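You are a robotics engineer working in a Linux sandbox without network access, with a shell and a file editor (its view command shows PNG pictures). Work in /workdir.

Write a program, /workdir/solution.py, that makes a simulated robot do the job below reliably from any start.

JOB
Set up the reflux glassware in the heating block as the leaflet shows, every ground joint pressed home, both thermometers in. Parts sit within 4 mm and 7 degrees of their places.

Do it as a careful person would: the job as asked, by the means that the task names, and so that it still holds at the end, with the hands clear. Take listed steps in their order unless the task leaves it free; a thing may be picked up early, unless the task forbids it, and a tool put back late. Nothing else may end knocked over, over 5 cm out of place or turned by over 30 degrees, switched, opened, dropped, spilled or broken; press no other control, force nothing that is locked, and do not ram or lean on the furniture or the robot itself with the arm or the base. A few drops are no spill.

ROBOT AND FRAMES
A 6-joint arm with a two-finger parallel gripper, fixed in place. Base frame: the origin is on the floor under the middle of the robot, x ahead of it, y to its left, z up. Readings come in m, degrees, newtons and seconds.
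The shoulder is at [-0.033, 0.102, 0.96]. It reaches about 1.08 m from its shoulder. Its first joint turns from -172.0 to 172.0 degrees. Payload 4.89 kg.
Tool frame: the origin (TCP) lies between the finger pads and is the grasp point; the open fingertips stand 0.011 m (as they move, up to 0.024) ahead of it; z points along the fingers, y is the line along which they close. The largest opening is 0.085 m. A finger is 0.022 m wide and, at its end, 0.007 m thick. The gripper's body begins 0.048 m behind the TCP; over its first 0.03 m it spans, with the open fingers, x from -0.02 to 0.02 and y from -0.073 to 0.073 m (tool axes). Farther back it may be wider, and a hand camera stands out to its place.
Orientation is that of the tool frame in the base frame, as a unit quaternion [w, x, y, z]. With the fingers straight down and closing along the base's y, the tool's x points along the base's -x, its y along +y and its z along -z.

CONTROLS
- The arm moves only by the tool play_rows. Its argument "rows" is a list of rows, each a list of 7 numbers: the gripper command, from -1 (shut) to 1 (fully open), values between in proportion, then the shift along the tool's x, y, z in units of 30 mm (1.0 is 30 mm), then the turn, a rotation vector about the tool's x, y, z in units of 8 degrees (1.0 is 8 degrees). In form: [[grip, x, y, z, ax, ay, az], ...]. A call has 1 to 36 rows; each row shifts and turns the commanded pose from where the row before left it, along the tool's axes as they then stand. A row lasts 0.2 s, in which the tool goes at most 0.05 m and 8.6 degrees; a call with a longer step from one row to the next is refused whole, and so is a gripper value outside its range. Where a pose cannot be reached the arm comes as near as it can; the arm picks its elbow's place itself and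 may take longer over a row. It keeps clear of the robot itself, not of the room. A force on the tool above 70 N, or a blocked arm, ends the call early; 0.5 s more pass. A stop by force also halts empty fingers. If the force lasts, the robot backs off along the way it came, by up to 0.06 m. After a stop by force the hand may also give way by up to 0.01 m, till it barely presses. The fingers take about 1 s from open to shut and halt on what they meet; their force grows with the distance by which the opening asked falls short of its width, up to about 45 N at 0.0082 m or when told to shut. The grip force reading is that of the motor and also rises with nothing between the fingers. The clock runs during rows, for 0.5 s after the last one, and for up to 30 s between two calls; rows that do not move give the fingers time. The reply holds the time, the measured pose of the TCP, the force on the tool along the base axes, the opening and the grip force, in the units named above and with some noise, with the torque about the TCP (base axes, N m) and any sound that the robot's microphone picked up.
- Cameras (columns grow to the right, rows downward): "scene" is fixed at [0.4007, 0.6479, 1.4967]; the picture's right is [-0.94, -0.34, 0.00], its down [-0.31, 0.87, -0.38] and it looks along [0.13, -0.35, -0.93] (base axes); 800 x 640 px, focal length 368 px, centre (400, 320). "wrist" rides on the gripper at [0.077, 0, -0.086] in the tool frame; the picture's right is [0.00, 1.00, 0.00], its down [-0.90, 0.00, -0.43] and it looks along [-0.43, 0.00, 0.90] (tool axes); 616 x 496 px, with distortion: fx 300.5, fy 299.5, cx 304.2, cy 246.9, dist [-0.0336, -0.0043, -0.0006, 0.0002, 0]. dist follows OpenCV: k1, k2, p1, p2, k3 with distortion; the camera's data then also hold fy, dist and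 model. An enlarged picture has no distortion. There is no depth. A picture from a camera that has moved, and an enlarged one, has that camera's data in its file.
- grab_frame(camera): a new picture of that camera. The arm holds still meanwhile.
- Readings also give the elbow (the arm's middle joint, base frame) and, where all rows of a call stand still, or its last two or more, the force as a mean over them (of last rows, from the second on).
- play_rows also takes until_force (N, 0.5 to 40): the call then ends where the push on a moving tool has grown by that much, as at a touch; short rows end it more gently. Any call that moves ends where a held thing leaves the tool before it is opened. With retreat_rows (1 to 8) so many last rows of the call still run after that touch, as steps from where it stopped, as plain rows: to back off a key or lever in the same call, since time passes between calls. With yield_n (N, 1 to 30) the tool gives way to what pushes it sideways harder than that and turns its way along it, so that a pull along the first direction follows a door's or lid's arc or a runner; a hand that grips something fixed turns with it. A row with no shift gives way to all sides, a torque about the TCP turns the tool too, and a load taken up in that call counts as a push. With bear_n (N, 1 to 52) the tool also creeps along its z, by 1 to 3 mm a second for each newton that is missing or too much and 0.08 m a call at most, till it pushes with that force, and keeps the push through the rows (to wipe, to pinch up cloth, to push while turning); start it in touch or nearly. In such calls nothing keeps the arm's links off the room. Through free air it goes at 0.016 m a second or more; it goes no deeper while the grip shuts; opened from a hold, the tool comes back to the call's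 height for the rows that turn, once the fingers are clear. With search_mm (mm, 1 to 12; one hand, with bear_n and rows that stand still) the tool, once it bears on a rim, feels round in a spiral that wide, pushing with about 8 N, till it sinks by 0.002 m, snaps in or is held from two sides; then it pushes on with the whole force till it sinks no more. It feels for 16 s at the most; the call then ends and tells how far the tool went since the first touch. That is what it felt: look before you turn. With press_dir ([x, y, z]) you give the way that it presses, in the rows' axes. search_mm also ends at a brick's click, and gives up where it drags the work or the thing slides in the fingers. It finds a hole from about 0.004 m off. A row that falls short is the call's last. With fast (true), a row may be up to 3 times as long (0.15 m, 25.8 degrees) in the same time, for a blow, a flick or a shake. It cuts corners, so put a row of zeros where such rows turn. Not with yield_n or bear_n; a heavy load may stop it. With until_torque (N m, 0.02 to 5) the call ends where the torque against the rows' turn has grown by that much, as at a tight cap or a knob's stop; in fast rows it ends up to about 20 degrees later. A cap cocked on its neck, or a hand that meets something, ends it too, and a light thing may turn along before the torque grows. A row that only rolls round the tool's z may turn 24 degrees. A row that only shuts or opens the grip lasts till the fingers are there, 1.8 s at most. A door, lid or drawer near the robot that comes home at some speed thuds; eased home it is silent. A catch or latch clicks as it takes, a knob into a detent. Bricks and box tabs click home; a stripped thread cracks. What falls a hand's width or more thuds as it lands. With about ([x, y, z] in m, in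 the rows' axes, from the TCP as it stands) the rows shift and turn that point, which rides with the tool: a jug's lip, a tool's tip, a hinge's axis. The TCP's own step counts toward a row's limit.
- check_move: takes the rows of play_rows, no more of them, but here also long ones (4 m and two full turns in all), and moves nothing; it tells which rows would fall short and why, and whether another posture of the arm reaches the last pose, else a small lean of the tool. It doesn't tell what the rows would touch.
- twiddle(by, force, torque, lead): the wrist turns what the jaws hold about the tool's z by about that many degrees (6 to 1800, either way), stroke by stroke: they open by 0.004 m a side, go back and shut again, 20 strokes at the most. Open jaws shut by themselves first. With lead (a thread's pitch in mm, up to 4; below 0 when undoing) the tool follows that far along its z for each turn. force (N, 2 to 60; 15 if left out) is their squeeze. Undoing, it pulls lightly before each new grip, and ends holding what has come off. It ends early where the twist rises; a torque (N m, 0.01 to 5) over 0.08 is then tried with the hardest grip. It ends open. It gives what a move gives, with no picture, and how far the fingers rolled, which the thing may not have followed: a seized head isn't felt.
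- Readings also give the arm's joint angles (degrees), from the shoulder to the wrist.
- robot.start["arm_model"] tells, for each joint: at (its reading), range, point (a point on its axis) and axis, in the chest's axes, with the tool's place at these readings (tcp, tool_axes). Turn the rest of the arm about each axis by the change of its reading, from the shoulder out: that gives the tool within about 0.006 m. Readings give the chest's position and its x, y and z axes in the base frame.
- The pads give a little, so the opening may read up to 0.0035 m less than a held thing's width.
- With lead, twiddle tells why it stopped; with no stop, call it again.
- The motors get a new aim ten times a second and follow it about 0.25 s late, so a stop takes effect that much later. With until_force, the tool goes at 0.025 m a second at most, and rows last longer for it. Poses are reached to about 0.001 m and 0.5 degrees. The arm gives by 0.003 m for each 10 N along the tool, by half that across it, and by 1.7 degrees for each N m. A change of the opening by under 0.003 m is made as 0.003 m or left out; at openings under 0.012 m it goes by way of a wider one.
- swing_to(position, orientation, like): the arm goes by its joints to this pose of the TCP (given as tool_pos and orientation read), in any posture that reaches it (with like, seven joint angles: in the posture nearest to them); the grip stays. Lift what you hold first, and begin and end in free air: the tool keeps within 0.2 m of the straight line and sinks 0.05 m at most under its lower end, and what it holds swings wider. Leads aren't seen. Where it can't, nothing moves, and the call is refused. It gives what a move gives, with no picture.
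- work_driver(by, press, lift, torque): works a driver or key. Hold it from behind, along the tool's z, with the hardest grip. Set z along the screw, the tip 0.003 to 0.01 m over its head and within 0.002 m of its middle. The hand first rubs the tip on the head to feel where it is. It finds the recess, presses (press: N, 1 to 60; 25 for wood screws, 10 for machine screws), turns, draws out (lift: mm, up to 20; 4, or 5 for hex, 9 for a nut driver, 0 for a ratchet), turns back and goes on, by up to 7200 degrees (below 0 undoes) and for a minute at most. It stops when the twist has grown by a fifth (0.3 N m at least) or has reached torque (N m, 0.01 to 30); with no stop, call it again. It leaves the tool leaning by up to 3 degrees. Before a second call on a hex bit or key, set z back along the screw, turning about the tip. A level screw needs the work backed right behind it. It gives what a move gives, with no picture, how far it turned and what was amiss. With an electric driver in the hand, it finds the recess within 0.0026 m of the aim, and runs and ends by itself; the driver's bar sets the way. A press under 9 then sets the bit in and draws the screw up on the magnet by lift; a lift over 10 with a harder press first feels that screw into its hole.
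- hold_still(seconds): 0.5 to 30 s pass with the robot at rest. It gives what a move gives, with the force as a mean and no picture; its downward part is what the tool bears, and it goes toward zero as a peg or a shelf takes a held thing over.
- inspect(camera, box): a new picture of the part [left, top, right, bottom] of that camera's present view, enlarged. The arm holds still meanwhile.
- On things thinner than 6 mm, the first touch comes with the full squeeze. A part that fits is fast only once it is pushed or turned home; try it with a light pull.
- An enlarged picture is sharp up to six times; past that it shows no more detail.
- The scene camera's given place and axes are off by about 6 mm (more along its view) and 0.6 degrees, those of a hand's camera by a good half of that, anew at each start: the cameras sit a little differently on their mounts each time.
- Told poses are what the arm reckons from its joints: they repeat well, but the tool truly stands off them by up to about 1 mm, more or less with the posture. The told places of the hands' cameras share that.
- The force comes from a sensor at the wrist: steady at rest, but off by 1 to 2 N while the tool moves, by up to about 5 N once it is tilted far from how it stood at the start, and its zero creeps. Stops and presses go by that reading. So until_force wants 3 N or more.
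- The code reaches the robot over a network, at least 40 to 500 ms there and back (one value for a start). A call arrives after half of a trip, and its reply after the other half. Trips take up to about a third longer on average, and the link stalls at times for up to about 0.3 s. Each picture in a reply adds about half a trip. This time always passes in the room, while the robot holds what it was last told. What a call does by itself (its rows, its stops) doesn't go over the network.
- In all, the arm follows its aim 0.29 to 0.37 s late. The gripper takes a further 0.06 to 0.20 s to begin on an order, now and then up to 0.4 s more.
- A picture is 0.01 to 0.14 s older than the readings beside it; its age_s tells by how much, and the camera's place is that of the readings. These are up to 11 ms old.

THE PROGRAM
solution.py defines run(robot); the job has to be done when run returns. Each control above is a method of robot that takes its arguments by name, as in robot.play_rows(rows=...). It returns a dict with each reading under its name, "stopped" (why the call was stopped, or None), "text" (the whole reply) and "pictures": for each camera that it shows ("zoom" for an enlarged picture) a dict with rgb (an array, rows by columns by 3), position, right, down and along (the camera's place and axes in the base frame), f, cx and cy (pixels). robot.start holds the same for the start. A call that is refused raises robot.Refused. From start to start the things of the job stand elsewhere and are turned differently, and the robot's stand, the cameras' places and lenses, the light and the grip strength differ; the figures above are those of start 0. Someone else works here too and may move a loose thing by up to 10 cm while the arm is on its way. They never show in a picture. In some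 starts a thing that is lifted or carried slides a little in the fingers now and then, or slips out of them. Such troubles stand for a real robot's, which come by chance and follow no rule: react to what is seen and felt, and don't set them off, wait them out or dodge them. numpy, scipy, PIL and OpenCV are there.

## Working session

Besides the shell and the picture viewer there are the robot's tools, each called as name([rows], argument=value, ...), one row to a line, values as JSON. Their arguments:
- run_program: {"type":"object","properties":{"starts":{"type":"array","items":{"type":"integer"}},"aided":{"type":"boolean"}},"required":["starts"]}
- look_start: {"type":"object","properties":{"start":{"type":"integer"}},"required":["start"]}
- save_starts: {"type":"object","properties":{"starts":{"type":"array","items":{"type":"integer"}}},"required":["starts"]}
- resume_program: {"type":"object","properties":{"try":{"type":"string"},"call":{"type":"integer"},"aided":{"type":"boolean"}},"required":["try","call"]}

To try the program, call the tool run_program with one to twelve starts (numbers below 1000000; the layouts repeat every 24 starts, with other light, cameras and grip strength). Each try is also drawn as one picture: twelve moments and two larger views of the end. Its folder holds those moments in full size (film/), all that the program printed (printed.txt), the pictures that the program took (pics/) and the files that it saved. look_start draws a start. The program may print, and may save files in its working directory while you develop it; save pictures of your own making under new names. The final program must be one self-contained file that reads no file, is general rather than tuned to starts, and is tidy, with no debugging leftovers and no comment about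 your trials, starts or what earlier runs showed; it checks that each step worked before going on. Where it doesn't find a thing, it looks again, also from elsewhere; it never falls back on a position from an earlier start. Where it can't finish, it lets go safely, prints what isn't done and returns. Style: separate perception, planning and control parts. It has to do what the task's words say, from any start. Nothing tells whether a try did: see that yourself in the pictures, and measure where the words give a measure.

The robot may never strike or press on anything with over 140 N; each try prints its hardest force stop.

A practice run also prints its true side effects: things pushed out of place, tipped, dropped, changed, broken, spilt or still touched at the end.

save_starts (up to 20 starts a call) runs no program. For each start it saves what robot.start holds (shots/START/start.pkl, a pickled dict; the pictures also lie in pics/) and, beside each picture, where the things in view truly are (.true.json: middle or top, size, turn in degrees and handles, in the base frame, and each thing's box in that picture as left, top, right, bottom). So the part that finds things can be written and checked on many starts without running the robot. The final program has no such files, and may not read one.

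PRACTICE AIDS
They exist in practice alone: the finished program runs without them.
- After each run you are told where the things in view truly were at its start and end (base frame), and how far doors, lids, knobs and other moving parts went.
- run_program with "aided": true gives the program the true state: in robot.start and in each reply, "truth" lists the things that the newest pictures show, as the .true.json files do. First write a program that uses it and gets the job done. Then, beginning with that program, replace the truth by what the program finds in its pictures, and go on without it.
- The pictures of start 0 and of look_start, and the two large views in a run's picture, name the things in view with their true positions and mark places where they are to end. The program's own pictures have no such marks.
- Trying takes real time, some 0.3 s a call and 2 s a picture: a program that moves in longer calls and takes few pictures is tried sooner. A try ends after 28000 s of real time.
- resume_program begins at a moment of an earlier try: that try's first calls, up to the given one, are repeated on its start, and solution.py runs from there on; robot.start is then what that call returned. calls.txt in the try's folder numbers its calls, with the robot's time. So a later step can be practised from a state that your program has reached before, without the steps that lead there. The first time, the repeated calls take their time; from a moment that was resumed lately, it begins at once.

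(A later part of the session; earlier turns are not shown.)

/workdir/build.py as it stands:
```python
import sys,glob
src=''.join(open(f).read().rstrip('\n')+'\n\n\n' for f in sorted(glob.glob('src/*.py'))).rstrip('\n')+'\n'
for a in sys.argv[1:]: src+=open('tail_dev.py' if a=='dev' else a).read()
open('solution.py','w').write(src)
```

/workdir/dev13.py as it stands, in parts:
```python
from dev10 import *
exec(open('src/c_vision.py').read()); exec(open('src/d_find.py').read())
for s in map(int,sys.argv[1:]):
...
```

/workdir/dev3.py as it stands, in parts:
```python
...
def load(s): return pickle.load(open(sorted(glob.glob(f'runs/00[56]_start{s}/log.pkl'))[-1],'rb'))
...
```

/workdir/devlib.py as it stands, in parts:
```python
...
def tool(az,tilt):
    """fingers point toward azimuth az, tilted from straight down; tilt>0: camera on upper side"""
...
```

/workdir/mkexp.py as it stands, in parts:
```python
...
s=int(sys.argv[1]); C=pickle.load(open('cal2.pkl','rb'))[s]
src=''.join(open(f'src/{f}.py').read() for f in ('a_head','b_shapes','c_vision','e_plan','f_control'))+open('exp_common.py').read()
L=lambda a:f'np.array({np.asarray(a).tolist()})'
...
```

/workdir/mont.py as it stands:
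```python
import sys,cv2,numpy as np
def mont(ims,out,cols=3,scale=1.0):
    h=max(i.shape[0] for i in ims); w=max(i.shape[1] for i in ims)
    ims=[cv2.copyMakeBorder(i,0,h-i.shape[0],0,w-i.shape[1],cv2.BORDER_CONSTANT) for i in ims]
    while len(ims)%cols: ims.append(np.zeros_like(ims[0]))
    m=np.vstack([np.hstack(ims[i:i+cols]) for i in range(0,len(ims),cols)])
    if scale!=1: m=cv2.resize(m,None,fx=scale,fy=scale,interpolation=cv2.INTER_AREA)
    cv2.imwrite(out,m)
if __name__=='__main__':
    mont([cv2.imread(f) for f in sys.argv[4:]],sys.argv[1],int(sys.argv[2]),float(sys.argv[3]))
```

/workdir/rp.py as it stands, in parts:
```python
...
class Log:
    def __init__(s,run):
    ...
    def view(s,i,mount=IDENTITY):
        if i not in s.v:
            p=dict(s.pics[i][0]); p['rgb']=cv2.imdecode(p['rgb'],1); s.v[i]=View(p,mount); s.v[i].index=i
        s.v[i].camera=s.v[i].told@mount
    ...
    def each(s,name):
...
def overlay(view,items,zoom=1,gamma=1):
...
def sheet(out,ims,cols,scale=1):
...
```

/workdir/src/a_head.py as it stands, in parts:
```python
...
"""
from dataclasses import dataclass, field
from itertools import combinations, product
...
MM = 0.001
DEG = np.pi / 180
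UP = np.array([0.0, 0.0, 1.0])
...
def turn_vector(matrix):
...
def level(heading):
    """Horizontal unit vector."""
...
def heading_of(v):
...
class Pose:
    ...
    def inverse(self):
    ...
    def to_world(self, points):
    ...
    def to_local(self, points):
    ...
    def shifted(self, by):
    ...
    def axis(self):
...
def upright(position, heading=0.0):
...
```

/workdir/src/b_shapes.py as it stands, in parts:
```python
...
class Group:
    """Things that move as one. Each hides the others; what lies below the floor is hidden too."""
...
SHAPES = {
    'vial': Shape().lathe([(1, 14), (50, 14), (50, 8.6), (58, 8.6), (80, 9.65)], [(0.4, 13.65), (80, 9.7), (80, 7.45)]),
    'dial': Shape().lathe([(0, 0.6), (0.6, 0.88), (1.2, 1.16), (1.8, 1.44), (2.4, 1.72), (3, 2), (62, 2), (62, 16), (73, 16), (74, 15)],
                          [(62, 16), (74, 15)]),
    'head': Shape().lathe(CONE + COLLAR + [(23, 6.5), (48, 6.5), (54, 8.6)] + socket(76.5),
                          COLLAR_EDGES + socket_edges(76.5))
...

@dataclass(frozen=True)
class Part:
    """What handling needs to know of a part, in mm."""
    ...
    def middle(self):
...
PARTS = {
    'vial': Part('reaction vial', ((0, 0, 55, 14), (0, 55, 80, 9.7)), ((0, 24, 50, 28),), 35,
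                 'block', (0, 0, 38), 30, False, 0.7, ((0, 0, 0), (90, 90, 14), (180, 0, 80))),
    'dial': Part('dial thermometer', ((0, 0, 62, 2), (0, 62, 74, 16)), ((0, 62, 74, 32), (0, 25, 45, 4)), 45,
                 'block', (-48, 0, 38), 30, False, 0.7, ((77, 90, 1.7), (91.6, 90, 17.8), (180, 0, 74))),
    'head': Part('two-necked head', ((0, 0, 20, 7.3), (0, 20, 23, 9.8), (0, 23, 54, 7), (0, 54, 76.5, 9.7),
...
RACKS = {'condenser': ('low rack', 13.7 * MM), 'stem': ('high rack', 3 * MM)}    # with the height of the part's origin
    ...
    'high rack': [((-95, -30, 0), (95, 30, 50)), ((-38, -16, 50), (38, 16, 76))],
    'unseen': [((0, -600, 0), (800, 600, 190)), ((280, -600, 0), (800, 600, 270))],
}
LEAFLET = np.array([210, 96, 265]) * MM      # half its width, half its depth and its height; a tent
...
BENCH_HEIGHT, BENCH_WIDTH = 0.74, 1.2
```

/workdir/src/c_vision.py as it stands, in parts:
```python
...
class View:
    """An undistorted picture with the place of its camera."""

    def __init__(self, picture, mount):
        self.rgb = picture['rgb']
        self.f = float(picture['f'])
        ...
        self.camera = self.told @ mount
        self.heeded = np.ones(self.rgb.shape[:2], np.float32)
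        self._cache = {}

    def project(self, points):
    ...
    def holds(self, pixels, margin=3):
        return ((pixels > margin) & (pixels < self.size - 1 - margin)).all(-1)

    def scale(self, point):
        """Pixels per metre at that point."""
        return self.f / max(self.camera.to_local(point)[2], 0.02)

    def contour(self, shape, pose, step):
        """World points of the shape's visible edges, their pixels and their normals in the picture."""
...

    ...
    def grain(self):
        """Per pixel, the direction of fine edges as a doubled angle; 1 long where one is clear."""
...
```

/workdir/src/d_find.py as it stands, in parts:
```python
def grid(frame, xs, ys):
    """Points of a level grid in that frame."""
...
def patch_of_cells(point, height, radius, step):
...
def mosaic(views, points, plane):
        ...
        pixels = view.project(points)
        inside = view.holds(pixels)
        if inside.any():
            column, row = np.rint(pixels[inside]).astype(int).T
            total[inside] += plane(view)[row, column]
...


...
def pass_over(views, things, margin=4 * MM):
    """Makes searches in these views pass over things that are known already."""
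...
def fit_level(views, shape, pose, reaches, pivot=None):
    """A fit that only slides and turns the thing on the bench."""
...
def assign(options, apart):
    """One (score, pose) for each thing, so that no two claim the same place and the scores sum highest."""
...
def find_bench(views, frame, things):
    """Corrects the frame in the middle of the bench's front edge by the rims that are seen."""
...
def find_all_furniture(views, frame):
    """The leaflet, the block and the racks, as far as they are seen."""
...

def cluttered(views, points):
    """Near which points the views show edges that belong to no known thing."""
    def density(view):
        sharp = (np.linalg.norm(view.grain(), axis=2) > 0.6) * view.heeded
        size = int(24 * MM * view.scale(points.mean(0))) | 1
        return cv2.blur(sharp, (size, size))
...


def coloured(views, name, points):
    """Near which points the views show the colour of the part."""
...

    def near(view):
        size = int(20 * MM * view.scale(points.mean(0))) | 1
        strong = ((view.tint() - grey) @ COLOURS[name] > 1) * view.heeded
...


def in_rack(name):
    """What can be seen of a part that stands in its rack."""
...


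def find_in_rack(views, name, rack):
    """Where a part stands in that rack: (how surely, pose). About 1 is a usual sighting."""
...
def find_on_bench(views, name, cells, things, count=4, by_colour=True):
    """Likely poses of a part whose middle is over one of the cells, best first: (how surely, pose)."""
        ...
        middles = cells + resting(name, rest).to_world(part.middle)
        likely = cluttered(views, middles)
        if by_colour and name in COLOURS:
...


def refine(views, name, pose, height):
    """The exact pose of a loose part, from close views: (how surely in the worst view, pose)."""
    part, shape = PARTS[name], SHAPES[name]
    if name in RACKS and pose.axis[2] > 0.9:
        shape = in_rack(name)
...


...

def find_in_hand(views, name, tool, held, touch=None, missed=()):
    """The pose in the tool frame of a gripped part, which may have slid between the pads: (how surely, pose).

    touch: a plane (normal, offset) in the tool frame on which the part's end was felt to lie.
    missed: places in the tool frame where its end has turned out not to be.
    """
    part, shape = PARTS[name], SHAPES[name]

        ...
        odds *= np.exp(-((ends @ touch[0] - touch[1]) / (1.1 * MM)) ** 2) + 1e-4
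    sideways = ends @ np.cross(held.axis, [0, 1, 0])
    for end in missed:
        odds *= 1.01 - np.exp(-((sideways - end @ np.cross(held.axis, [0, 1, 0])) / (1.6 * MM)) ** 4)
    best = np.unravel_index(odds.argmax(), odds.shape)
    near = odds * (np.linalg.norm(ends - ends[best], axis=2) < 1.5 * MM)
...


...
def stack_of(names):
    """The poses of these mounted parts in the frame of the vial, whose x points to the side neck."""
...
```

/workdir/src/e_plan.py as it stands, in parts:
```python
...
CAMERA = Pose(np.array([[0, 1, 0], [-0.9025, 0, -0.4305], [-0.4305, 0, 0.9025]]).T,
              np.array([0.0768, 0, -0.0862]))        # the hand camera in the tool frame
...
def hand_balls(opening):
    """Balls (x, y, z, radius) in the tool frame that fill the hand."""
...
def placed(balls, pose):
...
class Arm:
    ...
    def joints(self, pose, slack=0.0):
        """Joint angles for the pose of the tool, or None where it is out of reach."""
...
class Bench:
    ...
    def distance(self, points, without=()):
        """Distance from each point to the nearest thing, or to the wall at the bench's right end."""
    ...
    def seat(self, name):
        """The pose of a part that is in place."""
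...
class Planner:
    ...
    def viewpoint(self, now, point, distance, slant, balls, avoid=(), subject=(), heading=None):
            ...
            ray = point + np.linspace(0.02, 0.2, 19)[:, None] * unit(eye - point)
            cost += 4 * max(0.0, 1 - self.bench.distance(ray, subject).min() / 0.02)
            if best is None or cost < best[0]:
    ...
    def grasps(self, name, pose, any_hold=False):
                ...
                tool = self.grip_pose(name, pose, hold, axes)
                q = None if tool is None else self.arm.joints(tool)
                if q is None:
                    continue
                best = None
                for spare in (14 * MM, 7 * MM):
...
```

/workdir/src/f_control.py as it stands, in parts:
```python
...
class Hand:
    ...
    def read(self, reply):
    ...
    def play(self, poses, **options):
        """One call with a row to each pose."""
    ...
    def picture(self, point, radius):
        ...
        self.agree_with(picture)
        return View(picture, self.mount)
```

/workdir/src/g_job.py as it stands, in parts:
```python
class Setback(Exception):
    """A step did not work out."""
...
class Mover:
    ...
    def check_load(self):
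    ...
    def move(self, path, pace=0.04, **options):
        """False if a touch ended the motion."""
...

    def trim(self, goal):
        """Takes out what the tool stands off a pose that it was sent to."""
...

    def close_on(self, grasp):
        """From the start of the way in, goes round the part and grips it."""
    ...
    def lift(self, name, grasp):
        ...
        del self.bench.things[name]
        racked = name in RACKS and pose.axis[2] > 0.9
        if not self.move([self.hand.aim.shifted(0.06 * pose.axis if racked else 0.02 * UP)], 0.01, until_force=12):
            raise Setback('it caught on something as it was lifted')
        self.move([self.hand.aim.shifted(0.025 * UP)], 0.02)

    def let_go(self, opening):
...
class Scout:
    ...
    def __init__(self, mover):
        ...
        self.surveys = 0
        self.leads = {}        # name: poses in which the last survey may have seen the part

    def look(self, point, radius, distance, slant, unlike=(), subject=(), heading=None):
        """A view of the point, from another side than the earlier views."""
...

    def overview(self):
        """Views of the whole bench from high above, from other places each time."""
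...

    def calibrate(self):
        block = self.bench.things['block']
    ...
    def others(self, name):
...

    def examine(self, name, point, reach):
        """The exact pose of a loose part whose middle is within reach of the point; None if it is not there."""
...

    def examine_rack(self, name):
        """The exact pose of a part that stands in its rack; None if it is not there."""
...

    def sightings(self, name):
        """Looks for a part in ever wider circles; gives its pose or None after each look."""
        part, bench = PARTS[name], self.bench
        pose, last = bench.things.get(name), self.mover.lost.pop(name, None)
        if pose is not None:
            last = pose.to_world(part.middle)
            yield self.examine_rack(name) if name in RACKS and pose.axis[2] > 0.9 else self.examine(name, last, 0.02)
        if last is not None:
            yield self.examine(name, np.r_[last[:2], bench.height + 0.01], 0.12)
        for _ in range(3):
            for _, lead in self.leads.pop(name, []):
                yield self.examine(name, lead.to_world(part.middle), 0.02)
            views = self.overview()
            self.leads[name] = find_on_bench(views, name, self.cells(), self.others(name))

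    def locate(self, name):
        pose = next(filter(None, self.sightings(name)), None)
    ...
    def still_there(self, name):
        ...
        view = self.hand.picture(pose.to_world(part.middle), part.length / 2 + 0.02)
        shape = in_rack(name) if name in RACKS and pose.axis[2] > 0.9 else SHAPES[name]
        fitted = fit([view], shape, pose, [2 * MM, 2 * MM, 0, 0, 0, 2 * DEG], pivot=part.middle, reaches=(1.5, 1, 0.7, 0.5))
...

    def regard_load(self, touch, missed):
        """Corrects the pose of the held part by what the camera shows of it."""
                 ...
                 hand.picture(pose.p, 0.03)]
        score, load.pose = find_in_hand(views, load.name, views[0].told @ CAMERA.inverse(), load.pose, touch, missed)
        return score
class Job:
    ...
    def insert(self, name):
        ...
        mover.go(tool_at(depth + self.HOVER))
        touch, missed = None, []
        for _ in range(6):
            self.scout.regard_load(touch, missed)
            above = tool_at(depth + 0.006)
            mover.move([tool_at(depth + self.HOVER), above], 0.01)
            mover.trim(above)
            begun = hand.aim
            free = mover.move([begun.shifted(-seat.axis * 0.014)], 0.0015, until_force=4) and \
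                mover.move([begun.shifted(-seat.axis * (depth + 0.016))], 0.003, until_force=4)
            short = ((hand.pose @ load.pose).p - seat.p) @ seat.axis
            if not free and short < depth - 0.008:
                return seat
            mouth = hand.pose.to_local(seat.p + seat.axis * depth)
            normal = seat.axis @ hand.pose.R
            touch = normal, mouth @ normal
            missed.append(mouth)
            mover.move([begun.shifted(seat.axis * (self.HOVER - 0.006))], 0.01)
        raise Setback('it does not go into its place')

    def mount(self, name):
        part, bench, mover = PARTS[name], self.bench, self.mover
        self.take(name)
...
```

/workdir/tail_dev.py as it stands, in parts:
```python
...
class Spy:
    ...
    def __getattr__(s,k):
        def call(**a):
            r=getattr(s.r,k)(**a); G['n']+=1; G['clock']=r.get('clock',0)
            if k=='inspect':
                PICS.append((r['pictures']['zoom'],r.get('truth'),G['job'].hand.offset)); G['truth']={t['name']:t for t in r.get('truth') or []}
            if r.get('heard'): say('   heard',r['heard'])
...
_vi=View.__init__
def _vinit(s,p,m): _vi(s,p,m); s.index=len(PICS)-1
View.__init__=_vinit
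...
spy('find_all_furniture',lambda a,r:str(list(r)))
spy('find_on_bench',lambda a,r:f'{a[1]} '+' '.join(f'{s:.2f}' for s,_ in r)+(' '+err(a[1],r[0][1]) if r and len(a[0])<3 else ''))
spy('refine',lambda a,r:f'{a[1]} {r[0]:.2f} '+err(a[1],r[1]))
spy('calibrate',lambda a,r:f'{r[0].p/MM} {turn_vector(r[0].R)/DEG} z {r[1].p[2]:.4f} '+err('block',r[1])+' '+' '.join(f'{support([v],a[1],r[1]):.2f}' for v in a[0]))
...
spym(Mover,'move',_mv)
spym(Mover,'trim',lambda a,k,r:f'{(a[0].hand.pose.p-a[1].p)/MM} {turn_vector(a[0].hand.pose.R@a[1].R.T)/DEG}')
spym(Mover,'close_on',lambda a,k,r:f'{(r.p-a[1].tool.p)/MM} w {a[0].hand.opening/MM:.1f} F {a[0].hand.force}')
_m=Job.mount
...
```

```bash
cd /workdir && python - <<'E'
def sub(p,*pairs):
    s=open(p).read()
    for a,b in pairs:
        assert s.count(a)==1,(p,s.count(a),a)
        s=s.replace(a,b)
    open(p,'w').write(s)
open('ed.py','w').write('''def sub(p,*pairs):
    p='src/'+p+'.py' if '.' not in p else p
    s=open(p).read()
    for a,b in pairs:
        assert s.count(a)==1,(p,s.count(a),a)
        s=s.replace(a,b)
    open(p,'w').write(s)
def block(p,start,end,new):
    """replace from start up to (not including) end"""
    p='src/'+p+'.py' if '.' not in p else p
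    s=open(p).read(); assert s.count(start)==1,(p,s.count(start),start)
    i=s.index(start); j=len(s) if end is None else s.index(end,i+len(start))
    open(p,'w').write(s[:i]+new+s[j:])
''')
from ed import *
sub('c_vision',('''    def __init__(self, picture, mount):
''','''    def __init__(self, picture, mount, fingers):
        """fingers: balls (x, y, z, radius) in the camera's frame that block its sight."""
'''),('''        self.heeded = np.ones(self.rgb.shape[:2], np.float32)
        self._cache = {}
''','''        self.unblocked = np.ones(self.rgb.shape[:2], np.float32)
        for x, y, z, r in fingers[fingers[:, 2] > 2 * fingers[:, 3]]:
            column, row = self.middle + self.f * np.array([x, y]) / z
            cv2.circle(self.unblocked, (int(column), int(row)), int(self.f * (r + MM) / z), 0, -1)
        self.heeded = self.unblocked
        self._cache = {}
'''),('''        return ((pixels > margin) & (pixels < self.size - 1 - margin)).all(-1)
''','''        return ((pixels > margin) & (pixels < self.size - 1 - margin)).all(-1)

    def shows(self, pixels):
        """Which pixels lie in the picture and beside the fingers."""
        column, row = np.clip(pixels, 0, self.size - 1).astype(int).T
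        return self.holds(pixels) & (self.unblocked[row, column] > 0)
'''),('''        self.heeded = np.ones(self.rgb.shape[:2], np.float32)
        for points in hulls:''','''        self.heeded = self.unblocked.copy()
        for points in hulls:'''),('''    inside = view.holds(pixels)
    if not inside.any():''','''    inside = view.shows(pixels)
    if not inside.any():'''),('''        inside = view.holds(pixels)
        if inside.any():
            values''','''        inside = view.shows(pixels)
        if inside.any():
            values'''))
sub('f_control',('return View(picture, self.mount)','return View(picture, self.mount, placed(hand_balls(self.opening), (CAMERA @ self.mount).inverse()))'))
sub('d_find',('''def cluttered(views, points):''','''def cluttered(views, points, window):'''),('size = int(24 * MM * view.scale(points.mean(0))) | 1','size = int(window * view.scale(points[0] * [0, 0, 1] + view.camera.p * [1, 1, 0])) | 1'),
 ('size = int(20 * MM * view.scale(points.mean(0))) | 1','size = int(20 * MM * view.scale(points[0] * [0, 0, 1] + view.camera.p * [1, 1, 0])) | 1'),
 ('likely = cluttered(views, middles)','likely = cluttered(views, middles, 24 * MM + part.middle[0])'),
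 ('''held, touch=None, missed=()):''','held, touch=None):'),('''    missed: places in the tool frame where its end has turned out not to be.
''',''),('''    sideways = ends @ np.cross(held.axis, [0, 1, 0])
    for end in missed:
        odds *= 1.01 - np.exp(-((sideways - end @ np.cross(held.axis, [0, 1, 0])) / (1.6 * MM)) ** 4)
''',''),('''        inside = view.holds(pixels)
        if inside.any():
            column''','''        inside = view.shows(pixels)
        if inside.any():
            column'''))
sub('c_vision',('''    def contour(self, shape, pose, step):''','''    def scale_at(self, height):
        """Pixels per metre where the middle of the picture meets that height."""
        sight = self.camera.R @ [*((self.size / 2 - self.middle) / self.f), 1]
        return self.f * abs(sight[2]) / (self.camera.p[2] - height)

    def contour(self, shape, pose, step):'''))
s=open('src/d_find.py').read().replace('view.scale(points[0] * [0, 0, 1] + view.camera.p * [1, 1, 0])','view.scale_at(points[0, 2])'); open('src/d_find.py','w').write(s)
sub('d_find',('''def coloured(''','''def unknown_spots(views, cells, things):
    """A few points, near which lies all that the views show on these cells besides the known things."""
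    pass_over(views, things, 8 * MM)
    spots, points = cells[cluttered(views, cells + UP * 0.012, 24 * MM)], []
    while len(spots) and len(points) < 14:
        near = np.linalg.norm(spots[:, None] - spots, axis=2) < 0.05
        points.append(spots[near[near.sum(1).argmax()]].mean(0))
        spots = spots[np.linalg.norm(spots - points[-1], axis=1) > 0.065]
    return points


def coloured('''))
sub('b_shapes',("""    'unseen': [((0, -600, 0), (800, 600, 190)), ((280, -600, 0), (800, 600, 270))],
""","""    'unseen furniture': [((0, -600, 0), (800, 600, 190)), ((280, -600, 0), (800, 600, 270))],
    'unseen parts': [((0, -600, 0), (800, 600, 80))],
"""))
sub('e_plan',('''                q = None if tool is None else self.arm.joints(tool)
                if q is None:
                    continue
''','''                q = None if tool is None else self.arm.joints(tool)
                if q is None or self.arm.joints(tool.shifted(lift_off(name, pose))) is None:
                    continue
'''),('''@dataclass(frozen=True)
class Grasp:''','''def lift_off(name, pose):
    """The straight lift that takes a part clear of where it rests."""
    return 0.062 * pose.axis if racked(name, pose) else 0.04 * UP


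def next_aim(missed, sideways):
    """Where to try next for a mouth that was not at the missed offsets; it may be farther off sideways."""
    span = np.arange(-6, 6.1, 0.25) * MM
    offsets = np.stack(np.meshgrid(span, span, indexing='ij'), -1)
    spread = ((offsets ** 2).sum(2) - 0.5 * (offsets @ sideways) ** 2) / (0.8 * MM) ** 2
    odds = (1 + spread / 3) ** -2.5
    for offset in missed:
        odds *= 1.02 - np.exp(-(np.linalg.norm(offsets - offset, axis=2) / (1.1 * MM)) ** 6)
    caught = cv2.GaussianBlur(odds, (0, 0), 2.5)
    return offsets[np.unravel_index(caught.argmax(), caught.shape)]


@dataclass(frozen=True)
class Grasp:'''))
sub('d_find',('''def in_rack(name):''','''def racked(name, pose):
    return name in RACKS and pose.axis[2] > 0.9


def in_rack(name):'''),('if name in RACKS and pose.axis[2] > 0.9:','if racked(name, pose):'))

block('g_job','    def trim(self, goal):','    def close_on','''    def settle(self, goal, point):
        """Comes down to the goal so that this point of the tool is true. All joints move, lest one stick."""
        hand, aim = self.hand, goal
        outward = level(heading_of(goal.p) + 45 * DEG)
        for _ in range(4):
            hand.play([aim.shifted(UP * 0.012 + outward * 0.005)] * 2 + [aim.shifted(UP * 0.008)] * 2 + [aim] * 2)
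            self.check_load()
            miss = (goal.to_world(point) - hand.pose.to_world(point)) * [1, 1, 0]
            if np.linalg.norm(miss) < 0.45 * MM:
                break
            aim = aim.shifted(0.6 * miss)

''')
sub('g_job',('''        racked = name in RACKS and pose.axis[2] > 0.9
        if not self.move([self.hand.aim.shifted(0.06 * pose.axis if racked else 0.02 * UP)], 0.01, until_force=12):
            raise Setback('it caught on something as it was lifted')
        self.move([self.hand.aim.shifted(0.025 * UP)], 0.02)
''','''        if not self.move([self.hand.aim.shifted(lift_off(name, pose))], 0.01, until_force=12):
            raise Setback('it caught on something as it was lifted')
'''),("self.examine_rack(name) if name in RACKS and pose.axis[2] > 0.9 else self.examine(name, last, 0.02)","XX"),
("in_rack(name) if name in RACKS and pose.axis[2] > 0.9 else","in_rack(name) if racked(name, pose) else"),
('def regard_load(self, touch, missed):','def regard_load(self, touch):'),('load.pose, touch, missed)','load.pose, touch)'))
block('g_job','    def overview(self):','    def calibrate(self)','''    @contextmanager
    def wary_of(self, name):
        """Meanwhile the arm keeps above the room that things not yet found may take up."""
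        self.bench.things[name] = self.bench.frame
        try:
            yield
        finally:
            del self.bench.things[name]

    def overview(self):
        """Views of the whole bench from high above, from other places each time."""
        shift = 0.03 * np.array([np.sin(2.1 * self.surveys), np.sin(1.3 * self.surveys), 0])
        slant = 10 + 12 * (self.surveys % 3)
        self.surveys += 1
        tiles = [(0.11, y, 0) for y in (0.45, 0.15, -0.15, -0.45)] + [(0.37, y, 0) for y in (-0.45, -0.15, 0.15, 0.45)]
        with self.wary_of('unseen furniture'):
            return [self.look(self.bench.frame.to_world(tile + shift), 0.17, 0.44, slant) for tile in tiles]

    def cells(self, step, margin):
        """Points on the bench top, as far as the arm reaches."""
        half = BENCH_WIDTH / 2 - margin
        return grid(self.bench.frame, np.arange(margin, 0.52, step), np.arange(-half, half, step))

    def survey(self):
        """Finds the furniture and the parts, and how the camera sits on the hand."""
        bench = self.bench
        for _ in range(3):
            views = self.overview()
            furniture = find_all_furniture(views, bench.frame)
            if len(furniture) == 4:
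                break
        if 'block' not in furniture:
            raise Setback('the heating block was not found')
        bench.things.update(furniture)
        bench.frame = find_bench(views, bench.frame, furniture)
        self.note_racked(views)
        with self.wary_of('unseen parts'):
            self.calibrate()
        for view in views:
            view.camera = view.told @ self.hand.mount
        for name in set(furniture) - {'block'}:
            pose = upright([*furniture[name].p[:2], bench.height], heading_of(furniture[name].R[:, 0]))
            bench.things[name] = fit_level(views, SHAPES[name], pose, (5, 3, 2, 1.5))
        self.note_racked(views)
        leads = self.search([name for name in PARTS if name not in bench.things], views)
        bench.things.update({name: pose for name, (_, pose) in assign(leads, 0.035).items()})

    def note_racked(self, views):
        for name, (rack, _) in RACKS.items():
            if rack in self.bench.things:
                self.bench.things[name] = find_in_rack(views, name, self.bench.things[rack])[1]

    def search(self, names, views):
        """Looks closer wherever the views show something unknown. Gives likely poses for each of these parts."""
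        known = dict(self.bench.things)
        spots = unknown_spots(views, self.cells(0.009, 0.025), known)
        with self.wary_of('unseen parts'):
            close = [self.look(point, 0.105, 0.28, 8) for point in sorted(spots, key=heading_of)]
        leads = {name: find_on_bench(close, name, self.cells(0.003, 0.005), known) for name in names if close}
        return {name: found for name, found in leads.items() if found}

''')
block('g_job','    def examine(self, name, point, reach):','    def examine_rack','''    def examine(self, name, point):
        """The exact pose of a loose part whose middle is near the point; None if it is not there."""
        part, height = PARTS[name], self.bench.height
        radius = part.length / 2 + 0.02
        views = [self.look(point, radius + 0.02, 0.22, 15, subject=(name,))]
        found = find_on_bench(views, name, patch_of_cells(point, height, 0.024, 0.002), self.others(name), by_colour=False)
        if not found or found[0][0] < 0.6:
            return None
        self.bench.things[name] = found[0][1]
        views.append(self.look(found[0][1].to_world(part.middle), radius, 0.2, 45, views, (name,)))
        score, pose = max((refine(views, name, option, height) for rival, option in found if rival > 0.8 * found[0][0]),
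                          key=lambda entry: entry[0])
        return pose if score > 0.62 else None

''')
block('g_job','    def sightings(self, name):','    def locate','''    def sightings(self, name):
        """Looks for a part in ever wider circles; gives its pose or None after each look."""
        part, bench = PARTS[name], self.bench
        pose, last = bench.things.get(name), self.mover.lost.pop(name, None)
        if pose is not None:
            last = pose.to_world(part.middle)
            yield self.examine_rack(name) if racked(name, pose) else self.examine(name, last)
        for wide in range(last is None, 4):
            bench.things.pop(name, None)
            views = self.overview() if wide else [self.look(np.r_[last[:2], bench.height], 0.17, 0.42, 10)]
            for score, lead in self.search([name], views).get(name, []):
                if score > 0.45:
                    yield self.examine(name, lead.to_world(part.middle))

''')
block('g_job','        touch, missed = None, []','    def mount(self, name)','''        touch, missed = None, []
        for _ in range(9):
            self.scout.regard_load(touch)
            offsets = [((tool @ load.pose).p - seat.p - seat.axis * depth)[:2] for tool in missed]
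            offset = next_aim(offsets, np.cross(UP, hand.pose.R[:, 1])[:2])
            above = tool_at(depth + 0.005).shifted([*offset, 0])
            mover.move([above.shifted(UP * 0.012)], 0.01)
            mover.settle(above, load.pose.p)
            begun = hand.aim
            free = mover.move([begun.shifted(-seat.axis * 0.012)], 0.0015, until_force=4) and \\
                mover.move([begun.shifted(-seat.axis * (depth + 0.015))], 0.003, until_force=4)
            short = ((hand.pose @ load.pose).p - seat.p) @ seat.axis
            if not free and short < depth - 0.008:
                return seat
            normal = seat.axis @ hand.pose.R
            touch = normal, hand.pose.to_local(seat.p + seat.axis * depth) @ normal
            missed.append(hand.pose)
            mover.move([begun.shifted(seat.axis * 0.012)], 0.01)
        raise Setback('it does not go into its place')

''')
sub('g_job',('''        self.leads = {}        # name: poses in which the last survey may have seen the part
''',''))
sub('a_head',('from dataclasses','from contextlib import contextmanager\nfrom dataclasses'))
sub('e_plan',('self.bench.distance(ray, subject)',"self.bench.distance(ray, (*subject, 'unseen furniture', 'unseen parts'))"))
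sub('tail_dev.py',("def _vinit(s,p,m): _vi(s,p,m); s.index=len(PICS)-1","def _vinit(s,p,m,f): _vi(s,p,m,f); s.index=len(PICS)-1; p['fingers']=f"),
 ("spym(Mover,'trim',lambda a,k,r:f'{(a[0].hand.pose.p-a[1].p)/MM} {turn_vector(a[0].hand.pose.R@a[1].R.T)/DEG}')\n",""),
 ("spy('refine'","spy('unknown_spots',lambda a,r:str(len(r)))\nspy('refine'"),
 ("(' '+err(a[1],r[0][1]) if r and len(a[0])<3 else '')","(' '+err(a[1],r[0][1]) if r else '')"),
 ("G['truth']={t['name']:t for t in r.get('truth') or []}","G['truth'].update({t['name']:t for t in r.get('truth') or []})"),
 ("G['clock']=r.get('clock',0)","G['clock']=r.get('clock',G['clock'])"))
sub('rp.py',("View(p,mount)","View(p,mount,p.get('fingers',np.zeros((0,4))))"))
E
python build.py dev && python -c "import solution"
```

```text
(no output)
```

run_program(starts=[3], aided=true)

```text
start 3: the program ran to its end; ended at 708 s after 295 calls; force stops 0; side effects: none; picture: runs/019_start3/film.png
truly, at the start (base frame, m): heating block middle [0.467, 0.508, 0.759], turned 12.0 degrees; reaction vial middle [0.614, 0.288, 0.78], turned -63.0 degrees; stem thermometer middle [0.861, 0.387, 0.831], turned -56.0 degrees; dial thermometer middle [0.838, 0.195, 0.75], turned -53.0 degrees; two-necked head middle [0.701, 0.23, 0.749], turned -162.0 degrees; thermometer adapter middle [0.539, 0.414, 0.751], turned 68.0 degrees; air condenser middle [0.447, 0.78, 0.811], turned -58.0 degrees; drying tube middle [0.736, 0.537, 0.75], turned -126.0 degrees
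truly, at the end (base frame, m): heating block middle [0.467, 0.508, 0.759], turned 12.0 degrees; reaction vial middle [0.467, 0.508, 0.788], turned -102.0 degrees; stem thermometer middle [0.468, 0.508, 0.862], turned -43.0 degrees; dial thermometer middle [0.421, 0.497, 0.785], turned 73.0 degrees; two-necked head middle [0.489, 0.513, 0.849], turned 12.0 degrees; thermometer adapter middle [0.469, 0.508, 0.885], turned 107.0 degrees; air condenser middle [0.512, 0.517, 0.927], turned -46.0 degrees; drying tube middle [0.736, 0.537, 0.75], turned -126.0 degrees; glassware stand middle [0.476, 0.733, 0.757], turned -58.0 degrees
.0/90 0.2s
[216 p92 ]    refine adapter 1.15 err [-0.9  0.2  0.7] tilt 90.0/90 0.1s
[216 p92 ]    grasp_to_mount adapter cost 0.1 lean 38 open 14 1.0s
[221 p93 ]    close_on [-0.4 -0.3  0.3] w 22.0 F [ 1.6 -0.9 -0.1] 0.0s
[225 p95 ]    find_in_hand adapter 1.15 d [-0.  -0.4  0. ] [-0.2 -0.   0.1] prior err [-0.1  0.9  1.6] tilt 0.6/0 post err [-0.6  0.7  1.6] tilt 0.6/0 0.3s
[230 p95 ]    move touch(4) to seat [0.2 0.3 2.2] F [-1.2  0.6  2.3] w 22.0 0.0s
[231 p95 ]    heard snap
[232 p95 ]    move touch(17) to seat [0.  0.4 1.1] F [-0.3  0.6  4.5] w 22.0 0.0s
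[240 p99 ]    place_block err [-0.9  0.2  0.7] tilt 0.0/0 yaw 12.2/12.0 0.0s
[240 p99 ]    find_stack lean [-0.2 -0.1] yaw -0.6 adapter err [-0.2 -0.3  0.2] tilt 0.2/0 1.4s
[240 p99 ]    find_in_seat adapter 1.25 proud 0.2 side [-0.2  0.5] err [-0.3 -0.1  0.4] tilt 0.9/0 0.1s
[240 p99 ] == stem clock 584 cpu 125
[244 p101]    refine stem 1.01 err [-1.5 -0.1  0.3] tilt 1.8/2 0.0s
[244 p101]    grasp_to_mount stem cost 0.5 lean 0 open 14 0.7s
[249 p102]    close_on [-0.3  0.2  0.1] w 13.7 F [-1.1  0.   0.9] 0.0s
[253 p104]    find_in_hand stem 1.04 d [-1.2  1.2 -0.1] [-0.7 -0.4 -0. ] prior err [-1.4 -0.6 -0.8] tilt 0.2/1 post err [-1.2 -1.2 -0.7] tilt 0.8/1 0.9s
[260 p104]    move touch(4) to seat [-1.7  0.9  1.4] F [-1.1  0.1  0.6] w 13.7 0.0s
[268 p108]    place_block err [-1.  -0.1  0.7] tilt 0.0/0 yaw 12.2/12.0 0.0s
[268 p108]    find_stack lean [-0.5 -0.1] yaw -0.2 stem err [-0.1 -0.3 -1.2] tilt 0.5/0 1.3s
[268 p108]    find_in_seat stem 0.92 proud 1.9 side [-1.7  0.2] err [-0.9 -0.2  0.7] tilt 0.2/0 0.0s
[268 p108] == condenser clock 651 cpu 131
[272 p110]    refine condenser 0.98 err [-1.1 -0.4  0.9] tilt 0.3/0 0.1s
[272 p110]    grasp_to_mount condenser cost 0.2 lean 0 open 14 1.2s
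[277 p111]    close_on [-0.4 -0.2  0.1] w 26.0 F [-1.6  0.5  1.2] 0.0s
[281 p113]    find_in_hand condenser 1.03 d [-0.6 -0.4 -0.3] [-0.1 -0.2 -0. ] prior err [-0.9 -0.7  1. ] tilt 0.5/1 post err [-1.4 -0.3  1.3] tilt 0.4/1 0.7s
[286 p113]    move touch(4) to seat [0.1 0.5 0.7] F [-0.8 -0.3  1.4] w 26.0 0.0s
[287 p113]    heard snap
[295 p117]    place_block err [-1.9 -1.2  0.7] tilt 0.0/0 yaw 11.9/12.0 0.0s
[295 p117]    find_stack lean [1.7 0.5] yaw 0.5 condenser err [-1.2  0.7  0.6] tilt 1.7/1 3.0s
[295 p117]    find_in_seat condenser 0.61 proud 3.2 side [ 0.3 -0.3] err [-0.6  0.3  3.8] tilt 2.0/1 0.1s
air condenser: it is not in its place
Not done: it is not in its place
[295 p117] END mounted 6 clock 708 cpu 142
```

```bash
cd /workdir && head -75 runs/019_start3/printed.txt | cut -c1-200; cat > t1.py <<'E'
from rp import *
L=Log('019')
ims=[]
for a,k,r in list(L.each('find_in_seat'))[-2:]:
    for v in a[0]: ims.append(overlay(v,[(a[1],a[2]),(a[1],r[2])],gamma=.7))
a,k,r=list(L.each('find_stack'))[-1]
for v in a[0][:2]: ims.append(overlay(v,[(Group(stack_of(a[1]).items(),.03),r)],gamma=.7))
sheet('v/a.jpg',ims,3,1)
E
python t1.py
```

```text
[ 16 p8  ]    find_all_furniture ['leaflet', 'block', 'low rack', 'high rack'] 7.5s
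[ 29 p14 ]    calibrate [ 0.8 -0.9  1. ] [-0.1  0.4  0.3] z 0.7406 err [-1.4 -0.5  0.8] tilt 0.0/0 yaw 12.0/12.0 0.96 0.96 0.96 0.93 0.97 0.95 0.9s
[ 29 p14 ]    unknown_spots 14 0.1s
[ 57 p28 ]    find_on_bench vial 0.95 0.81 0.77 0.77 err [-0.9  0.3  0.7] tilt 0.0/0 6.3s
[ 57 p28 ]    find_on_bench dial 1.13 0.69 0.68 0.64 err [-1.1 -0.4  0.7] tilt 77.0/77 7.8s
[ 57 p28 ]    find_on_bench head 0.80 0.75 0.69 0.69 err [ 20.1 529.8   1.2] tilt 90.0/90 yaw -145.5/-162.0 11.4s
[ 57 p28 ]    find_on_bench adapter 1.04 0.57 0.57 0.51 err [-0.7  0.2  0.8] tilt 90.0/90 1.6s
[ 57 p28 ]    find_on_bench tube 0.88 0.69 0.68 0.68 err [-1.7 -0.5  1.2] tilt 90.0/90 4.2s
[ 57 p28 ] == vial clock 119 cpu 50
[ 59 p29 ]    find_on_bench vial 0.93 0.51 0.27 0.21 err [-1.1  0.6  0.7] tilt 0.0/0 0.2s
[ 61 p30 ]    refine vial 0.95 err [-1.1  0.6  0.7] tilt 0.0/0 0.1s
[ 61 p30 ]    grasp_to_mount vial cost 0.0 lean 0 open 14 3.3s
[ 67 p31 ]    close_on [-0.   0.3 -0.9] w 27.6 F [-0.7 -0.1  0.2] 0.0s
[ 72 p33 ]    find_in_hand vial 1.11 d [-0.1 -0.6 -0.1] [ 0.1 -0.1 -0. ] prior err [-1.  -0.1  0.8] tilt 0.1/0 post err [-1.1  0.4  1. ] tilt 0.1/0 0.3s
[ 78 p33 ]    move touch(4) to seat [0.3 0.5 0.5] F [-0.9  0.6  0.7] w 27.6 0.0s
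[ 86 p37 ]    place_block err [-1.3 -0.7  0.7] tilt 0.0/0 yaw 11.9/12.0 0.0s
[ 86 p37 ]    find_stack lean [-0.1  0.4] yaw 0.0 vial err [-1.2  0.2  0.6] tilt 0.5/0 0.4s
[ 86 p37 ]    find_in_seat vial 0.94 proud 0.2 side [-0.2  0.2] err [-1.3  0.2  0.9] tilt 0.3/0 0.1s
[ 86 p37 ] == dial clock 220 cpu 58
[ 88 p38 ]    find_on_bench dial 1.16 0.77 0.49 0.46 err [-0.5  0.1  0.7] tilt 77.0/77 0.4s
[ 90 p39 ]    refine dial 1.06 err [-0.5 -0.3  0.6] tilt 77.0/77 0.2s
[ 90 p39 ]    grasp_to_mount dial cost 0.0 lean 32 open 14 1.3s
[ 95 p40 ]    close_on [-0.5 -0.6 -0.2] w 31.6 F [ 1.8 -1.9 -0.4] 0.0s
[ 99 p42 ]    find_in_hand dial 1.28 d [-0.4 -1.2 -0.1] [ 0.5 -0.  -0.3] prior err [-0.8  0.6  0.5] tilt 0.2/1 post err [-0.6 -0.3  0.8] tilt 0.5/1 0.5s
[106 p42 ]    move touch(4) to seat [ 1.  -0.   0.7] F [ 0.2 -0.8  1.3] w 31.6 0.0s
[114 p46 ]    place_block err [-1.  -0.1  0.7] tilt 0.0/0 yaw 12.1/12.0 0.0s
[114 p46 ]    find_stack lean [-0.2 -0.3] yaw -0.0 vial err [-0.9  0.6  0.5] tilt 0.3/0 0.3s
[114 p46 ]    find_in_seat dial 1.20 proud 0.1 side [ 0.8 -0.2] err [-1.1 -0.   0.8] tilt 1.0/1 0.1s
[114 p46 ] == head clock 284 cpu 64
[116 p47 ]    find_on_bench head 0.73 0.65 0.57 0.49 err [ 34.7 519.    1.2] tilt 90.0/90 yaw 114.7/-162.0 0.5s
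[118 p48 ]    refine head 0.17 err [ 34.9 518.9   1.2] tilt 90.0/90 yaw 115.4/-162.0 0.2s
[118 p48 ]    refine head 0.02 err [ 41.6 507.1   1.2] tilt 90.0/90 yaw -54.8/-162.0 0.1s
[120 p49 ]    unknown_spots 3 0.0s
[126 p52 ]    find_on_bench head 0.71 0.68 0.65 0.59 err [166.2 416.8   1.2] tilt 90.0/90 yaw -157.5/-162.0 5.3s
[128 p53 ]    find_on_bench head  0.1s
[130 p54 ]    find_on_bench head 0.80 0.75 0.61 0.49 err [ 79.8 454.6   1.2] tilt 90.0/90 yaw -60.9/-162.0 0.6s
[132 p55 ]    refine head 0.02 err [ 79.6 455.3   1.2] tilt 90.0/90 yaw -60.7/-162.0 0.2s
[132 p55 ]    refine head 0.04 err [ 80.8 451.2   1.2] tilt 90.0/90 yaw 115.8/-162.0 0.1s
[134 p56 ]    find_on_bench head 0.77 0.63 0.43 0.40 err [ 57.8 483.2   1.2] tilt 90.0/90 yaw 120.5/-162.0 0.5s
[136 p57 ]    refine head 0.08 err [ 58.  482.9   2.5] tilt 94.1/90 yaw 120.7/-162.0 0.2s
[136 p57 ]    refine head -0.07 err [ 49.  497.8   1.2] tilt 90.0/90 yaw -43.5/-162.0 0.1s
[138 p58 ]    find_on_bench head 0.84 0.65 0.62 0.60 err [ 66.4 457.2   1.2] tilt 90.0/90 yaw 33.9/-162.0 0.5s
[140 p59 ]    refine head 0.03 err [ 65.4 456.6   1.2] tilt 90.0/90 yaw 33.8/-162.0 0.2s
[156 p67 ]    unknown_spots 14 0.4s
[184 p81 ]    find_on_bench head 0.92 0.52 0.43 0.38 err [-1.   0.4  1.2] tilt 90.0/90 yaw -161.8/-162.0 17.7s
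[186 p82 ]    find_on_bench head 0.83 0.45 0.44 0.34 err [-1.   0.1  1.2] tilt 90.0/90 yaw -161.9/-162.0 0.5s
[188 p83 ]    refine head 0.93 err [-0.8  0.6  1.2] tilt 90.0/90 yaw -162.0/-162.0 0.2s
[188 p83 ]    grasp_to_mount head cost 0.8 lean 38 open 14 0.9s
[193 p84 ]    close_on [ 0.  -0.7 -0.4] w 19.2 F [-1.2 -0.1  2.5] 0.0s
[197 p86 ]    find_in_hand head 0.88 d [-0.2 -0.4 -0.4] [-0.2  0.1  0.1] prior err [-0.5  0.8  1.1] tilt 0.3/1 yaw 12.3/12.0 post err [-1.1  1.1  1.6] tilt 0.4/1 yaw 13.4/12.0 0.9s
[202 p86 ]    move touch(4) to seat [-0.5 -0.2  2.4] F [-1.3  0.6  2.1] w 19.2 0.0s
[203 p86 ]    heard snap
[204 p86 ]    move touch(17) to seat [ 0.3 -0.4  0.9] F [-1.6  1.   1.4] w 19.2 0.0s
[212 p90 ]    place_block err [-1.1  0.1  0.7] tilt 0.0/0 yaw 12.1/12.0 0.0s
[212 p90 ]    find_stack lean [-0.  -0.4] yaw -0.0 head err [-0.7  0.   0.7] tilt 0.4/0 yaw 12.1/11.0 0.7s
[212 p90 ]    find_in_seat head 1.26 proud 0.0 side [-0.1  0.2] err [-0.8  0.1  0.7] tilt 0.5/0 yaw 12.0/11.0 0.1s
[212 p90 ] == adapter clock 524 cpu 119
[214 p91 ]    find_on_bench adapter 1.13 0.62 0.35 err [-0.8  0.3  0.8] tilt 90.0/90 0.2s
[216 p92 ]    refine adapter 1.15 err [-0.9  0.2  0.7] tilt 90.0/90 0.1s
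[216 p92 ]    grasp_to_mount adapter cost 0.1 lean 38 open 14 1.0s
[221 p93 ]    close_on [-0.4 -0.3  0.3] w 22.0 F [ 1.6 -0.9 -0.1] 0.0s
[225 p95 ]    find_in_hand adapter 1.15 d [-0.  -0.4  0. ] [-0.2 -0.   0.1] prior err [-0.1  0.9  1.6] tilt 0.6/0 post err [-0.6  0.7  1.6] tilt 0.6/0 0.3s
[230 p95 ]    move touch(4) to seat [0.2 0.3 2.2] F [-1.2  0.6  2.3] w 22.0 0.0s
[231 p95 ]    heard snap
[232 p95 ]    move touch(17) to seat [0.  0.4 1.1] F [-0.3  0.6  4.5] w 22.0 0.0s
[240 p99 ]    place_block err [-0.9  0.2  0.7] tilt 0.0/0 yaw 12.2/12.0 0.0s
[240 p99 ]    find_stack lean [-0.2 -0.1] yaw -0.6 adapter err [-0.2 -0.3  0.2] tilt 0.2/0 1.4s
[240 p99 ]    find_in_seat adapter 1.25 proud 0.2 side [-0.2  0.5] err [-0.3 -0.1  0.4] tilt 0.9/0 0.1s
[240 p99 ] == stem clock 584 cpu 125
[244 p101]    refine stem 1.01 err [-1.5 -0.1  0.3] tilt 1.8/2 0.0s
[244 p101]    grasp_to_mount stem cost 0.5 lean 0 open 14 0.7s
[249 p102]    close_on [-0.3  0.2  0.1] w 13.7 F [-1.1  0.   0.9] 0.0s
[253 p104]    find_in_hand stem 1.04 d [-1.2  1.2 -0.1] [-0.7 -0.4 -0. ] prior err [-1.4 -0.6 -0.8] tilt 0.2/1 post err [-1.2 -1.2 -0.7] tilt 0.8/1 0.9s
[260 p104]    move touch(4) to seat [-1.7  0.9  1.4] F [-1.1  0.1  0.6] w 13.7 0.0s
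[268 p108]    place_block err [-1.  -0.1  0.7] tilt 0.0/0 yaw 12.2/12.0 0.0s
```

View /workdir/v/a.jpg

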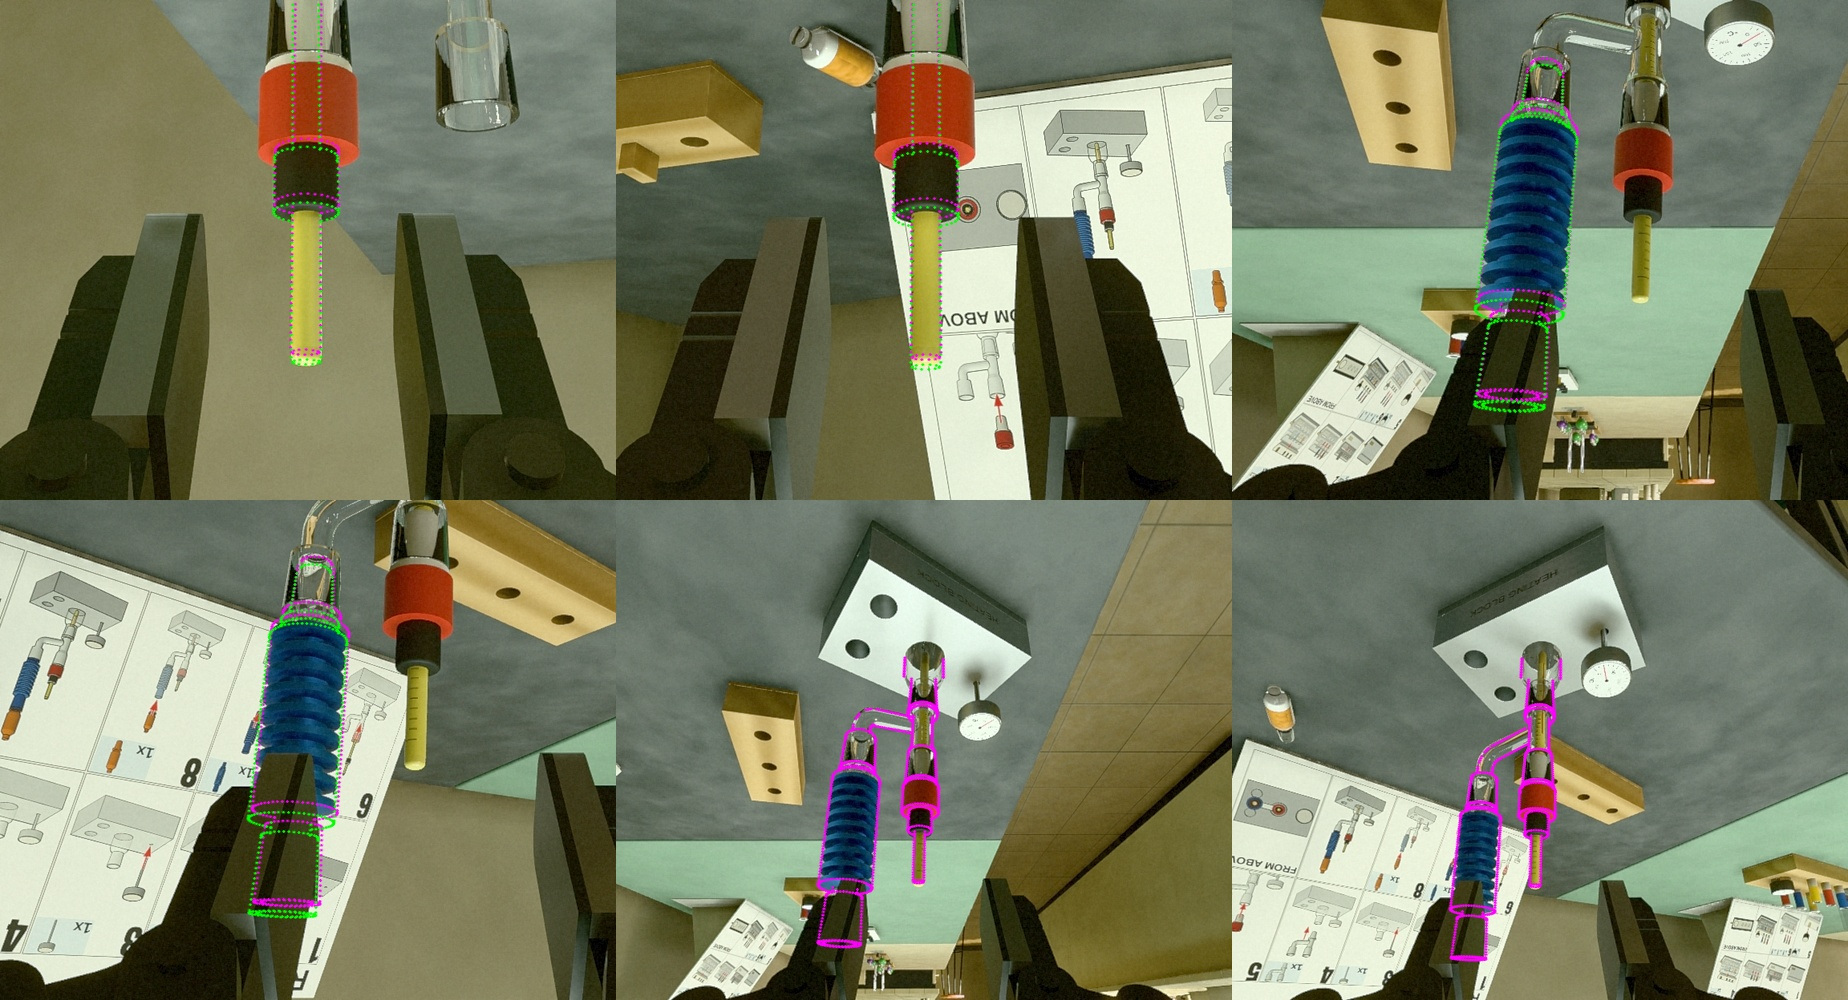

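```bash
cd /workdir && cat > t1.py <<'E'
from rp import *
L=Log('019')
a,k,r=list(L.each('unknown_spots'))[0]
V=a[0]; pass_over(V,a[2],8*MM); ims=[]
for v in V:
    im=overlay(v,[],gamma=.7); sharp=np.linalg.norm(v.grain(),axis=2)>.6
    im[v.heeded==0]//=2; im[sharp&(v.heeded>0)]=(0,0,255)
    for p in v.project(np.array(r)): cv2.circle(im,(int(p[0]),int(p[1])),8,(0,255,255),2)
    ims.append(im)
sheet('v/a.jpg',ims,4,.75)
E
python t1.py
```

```text
(no output)
```

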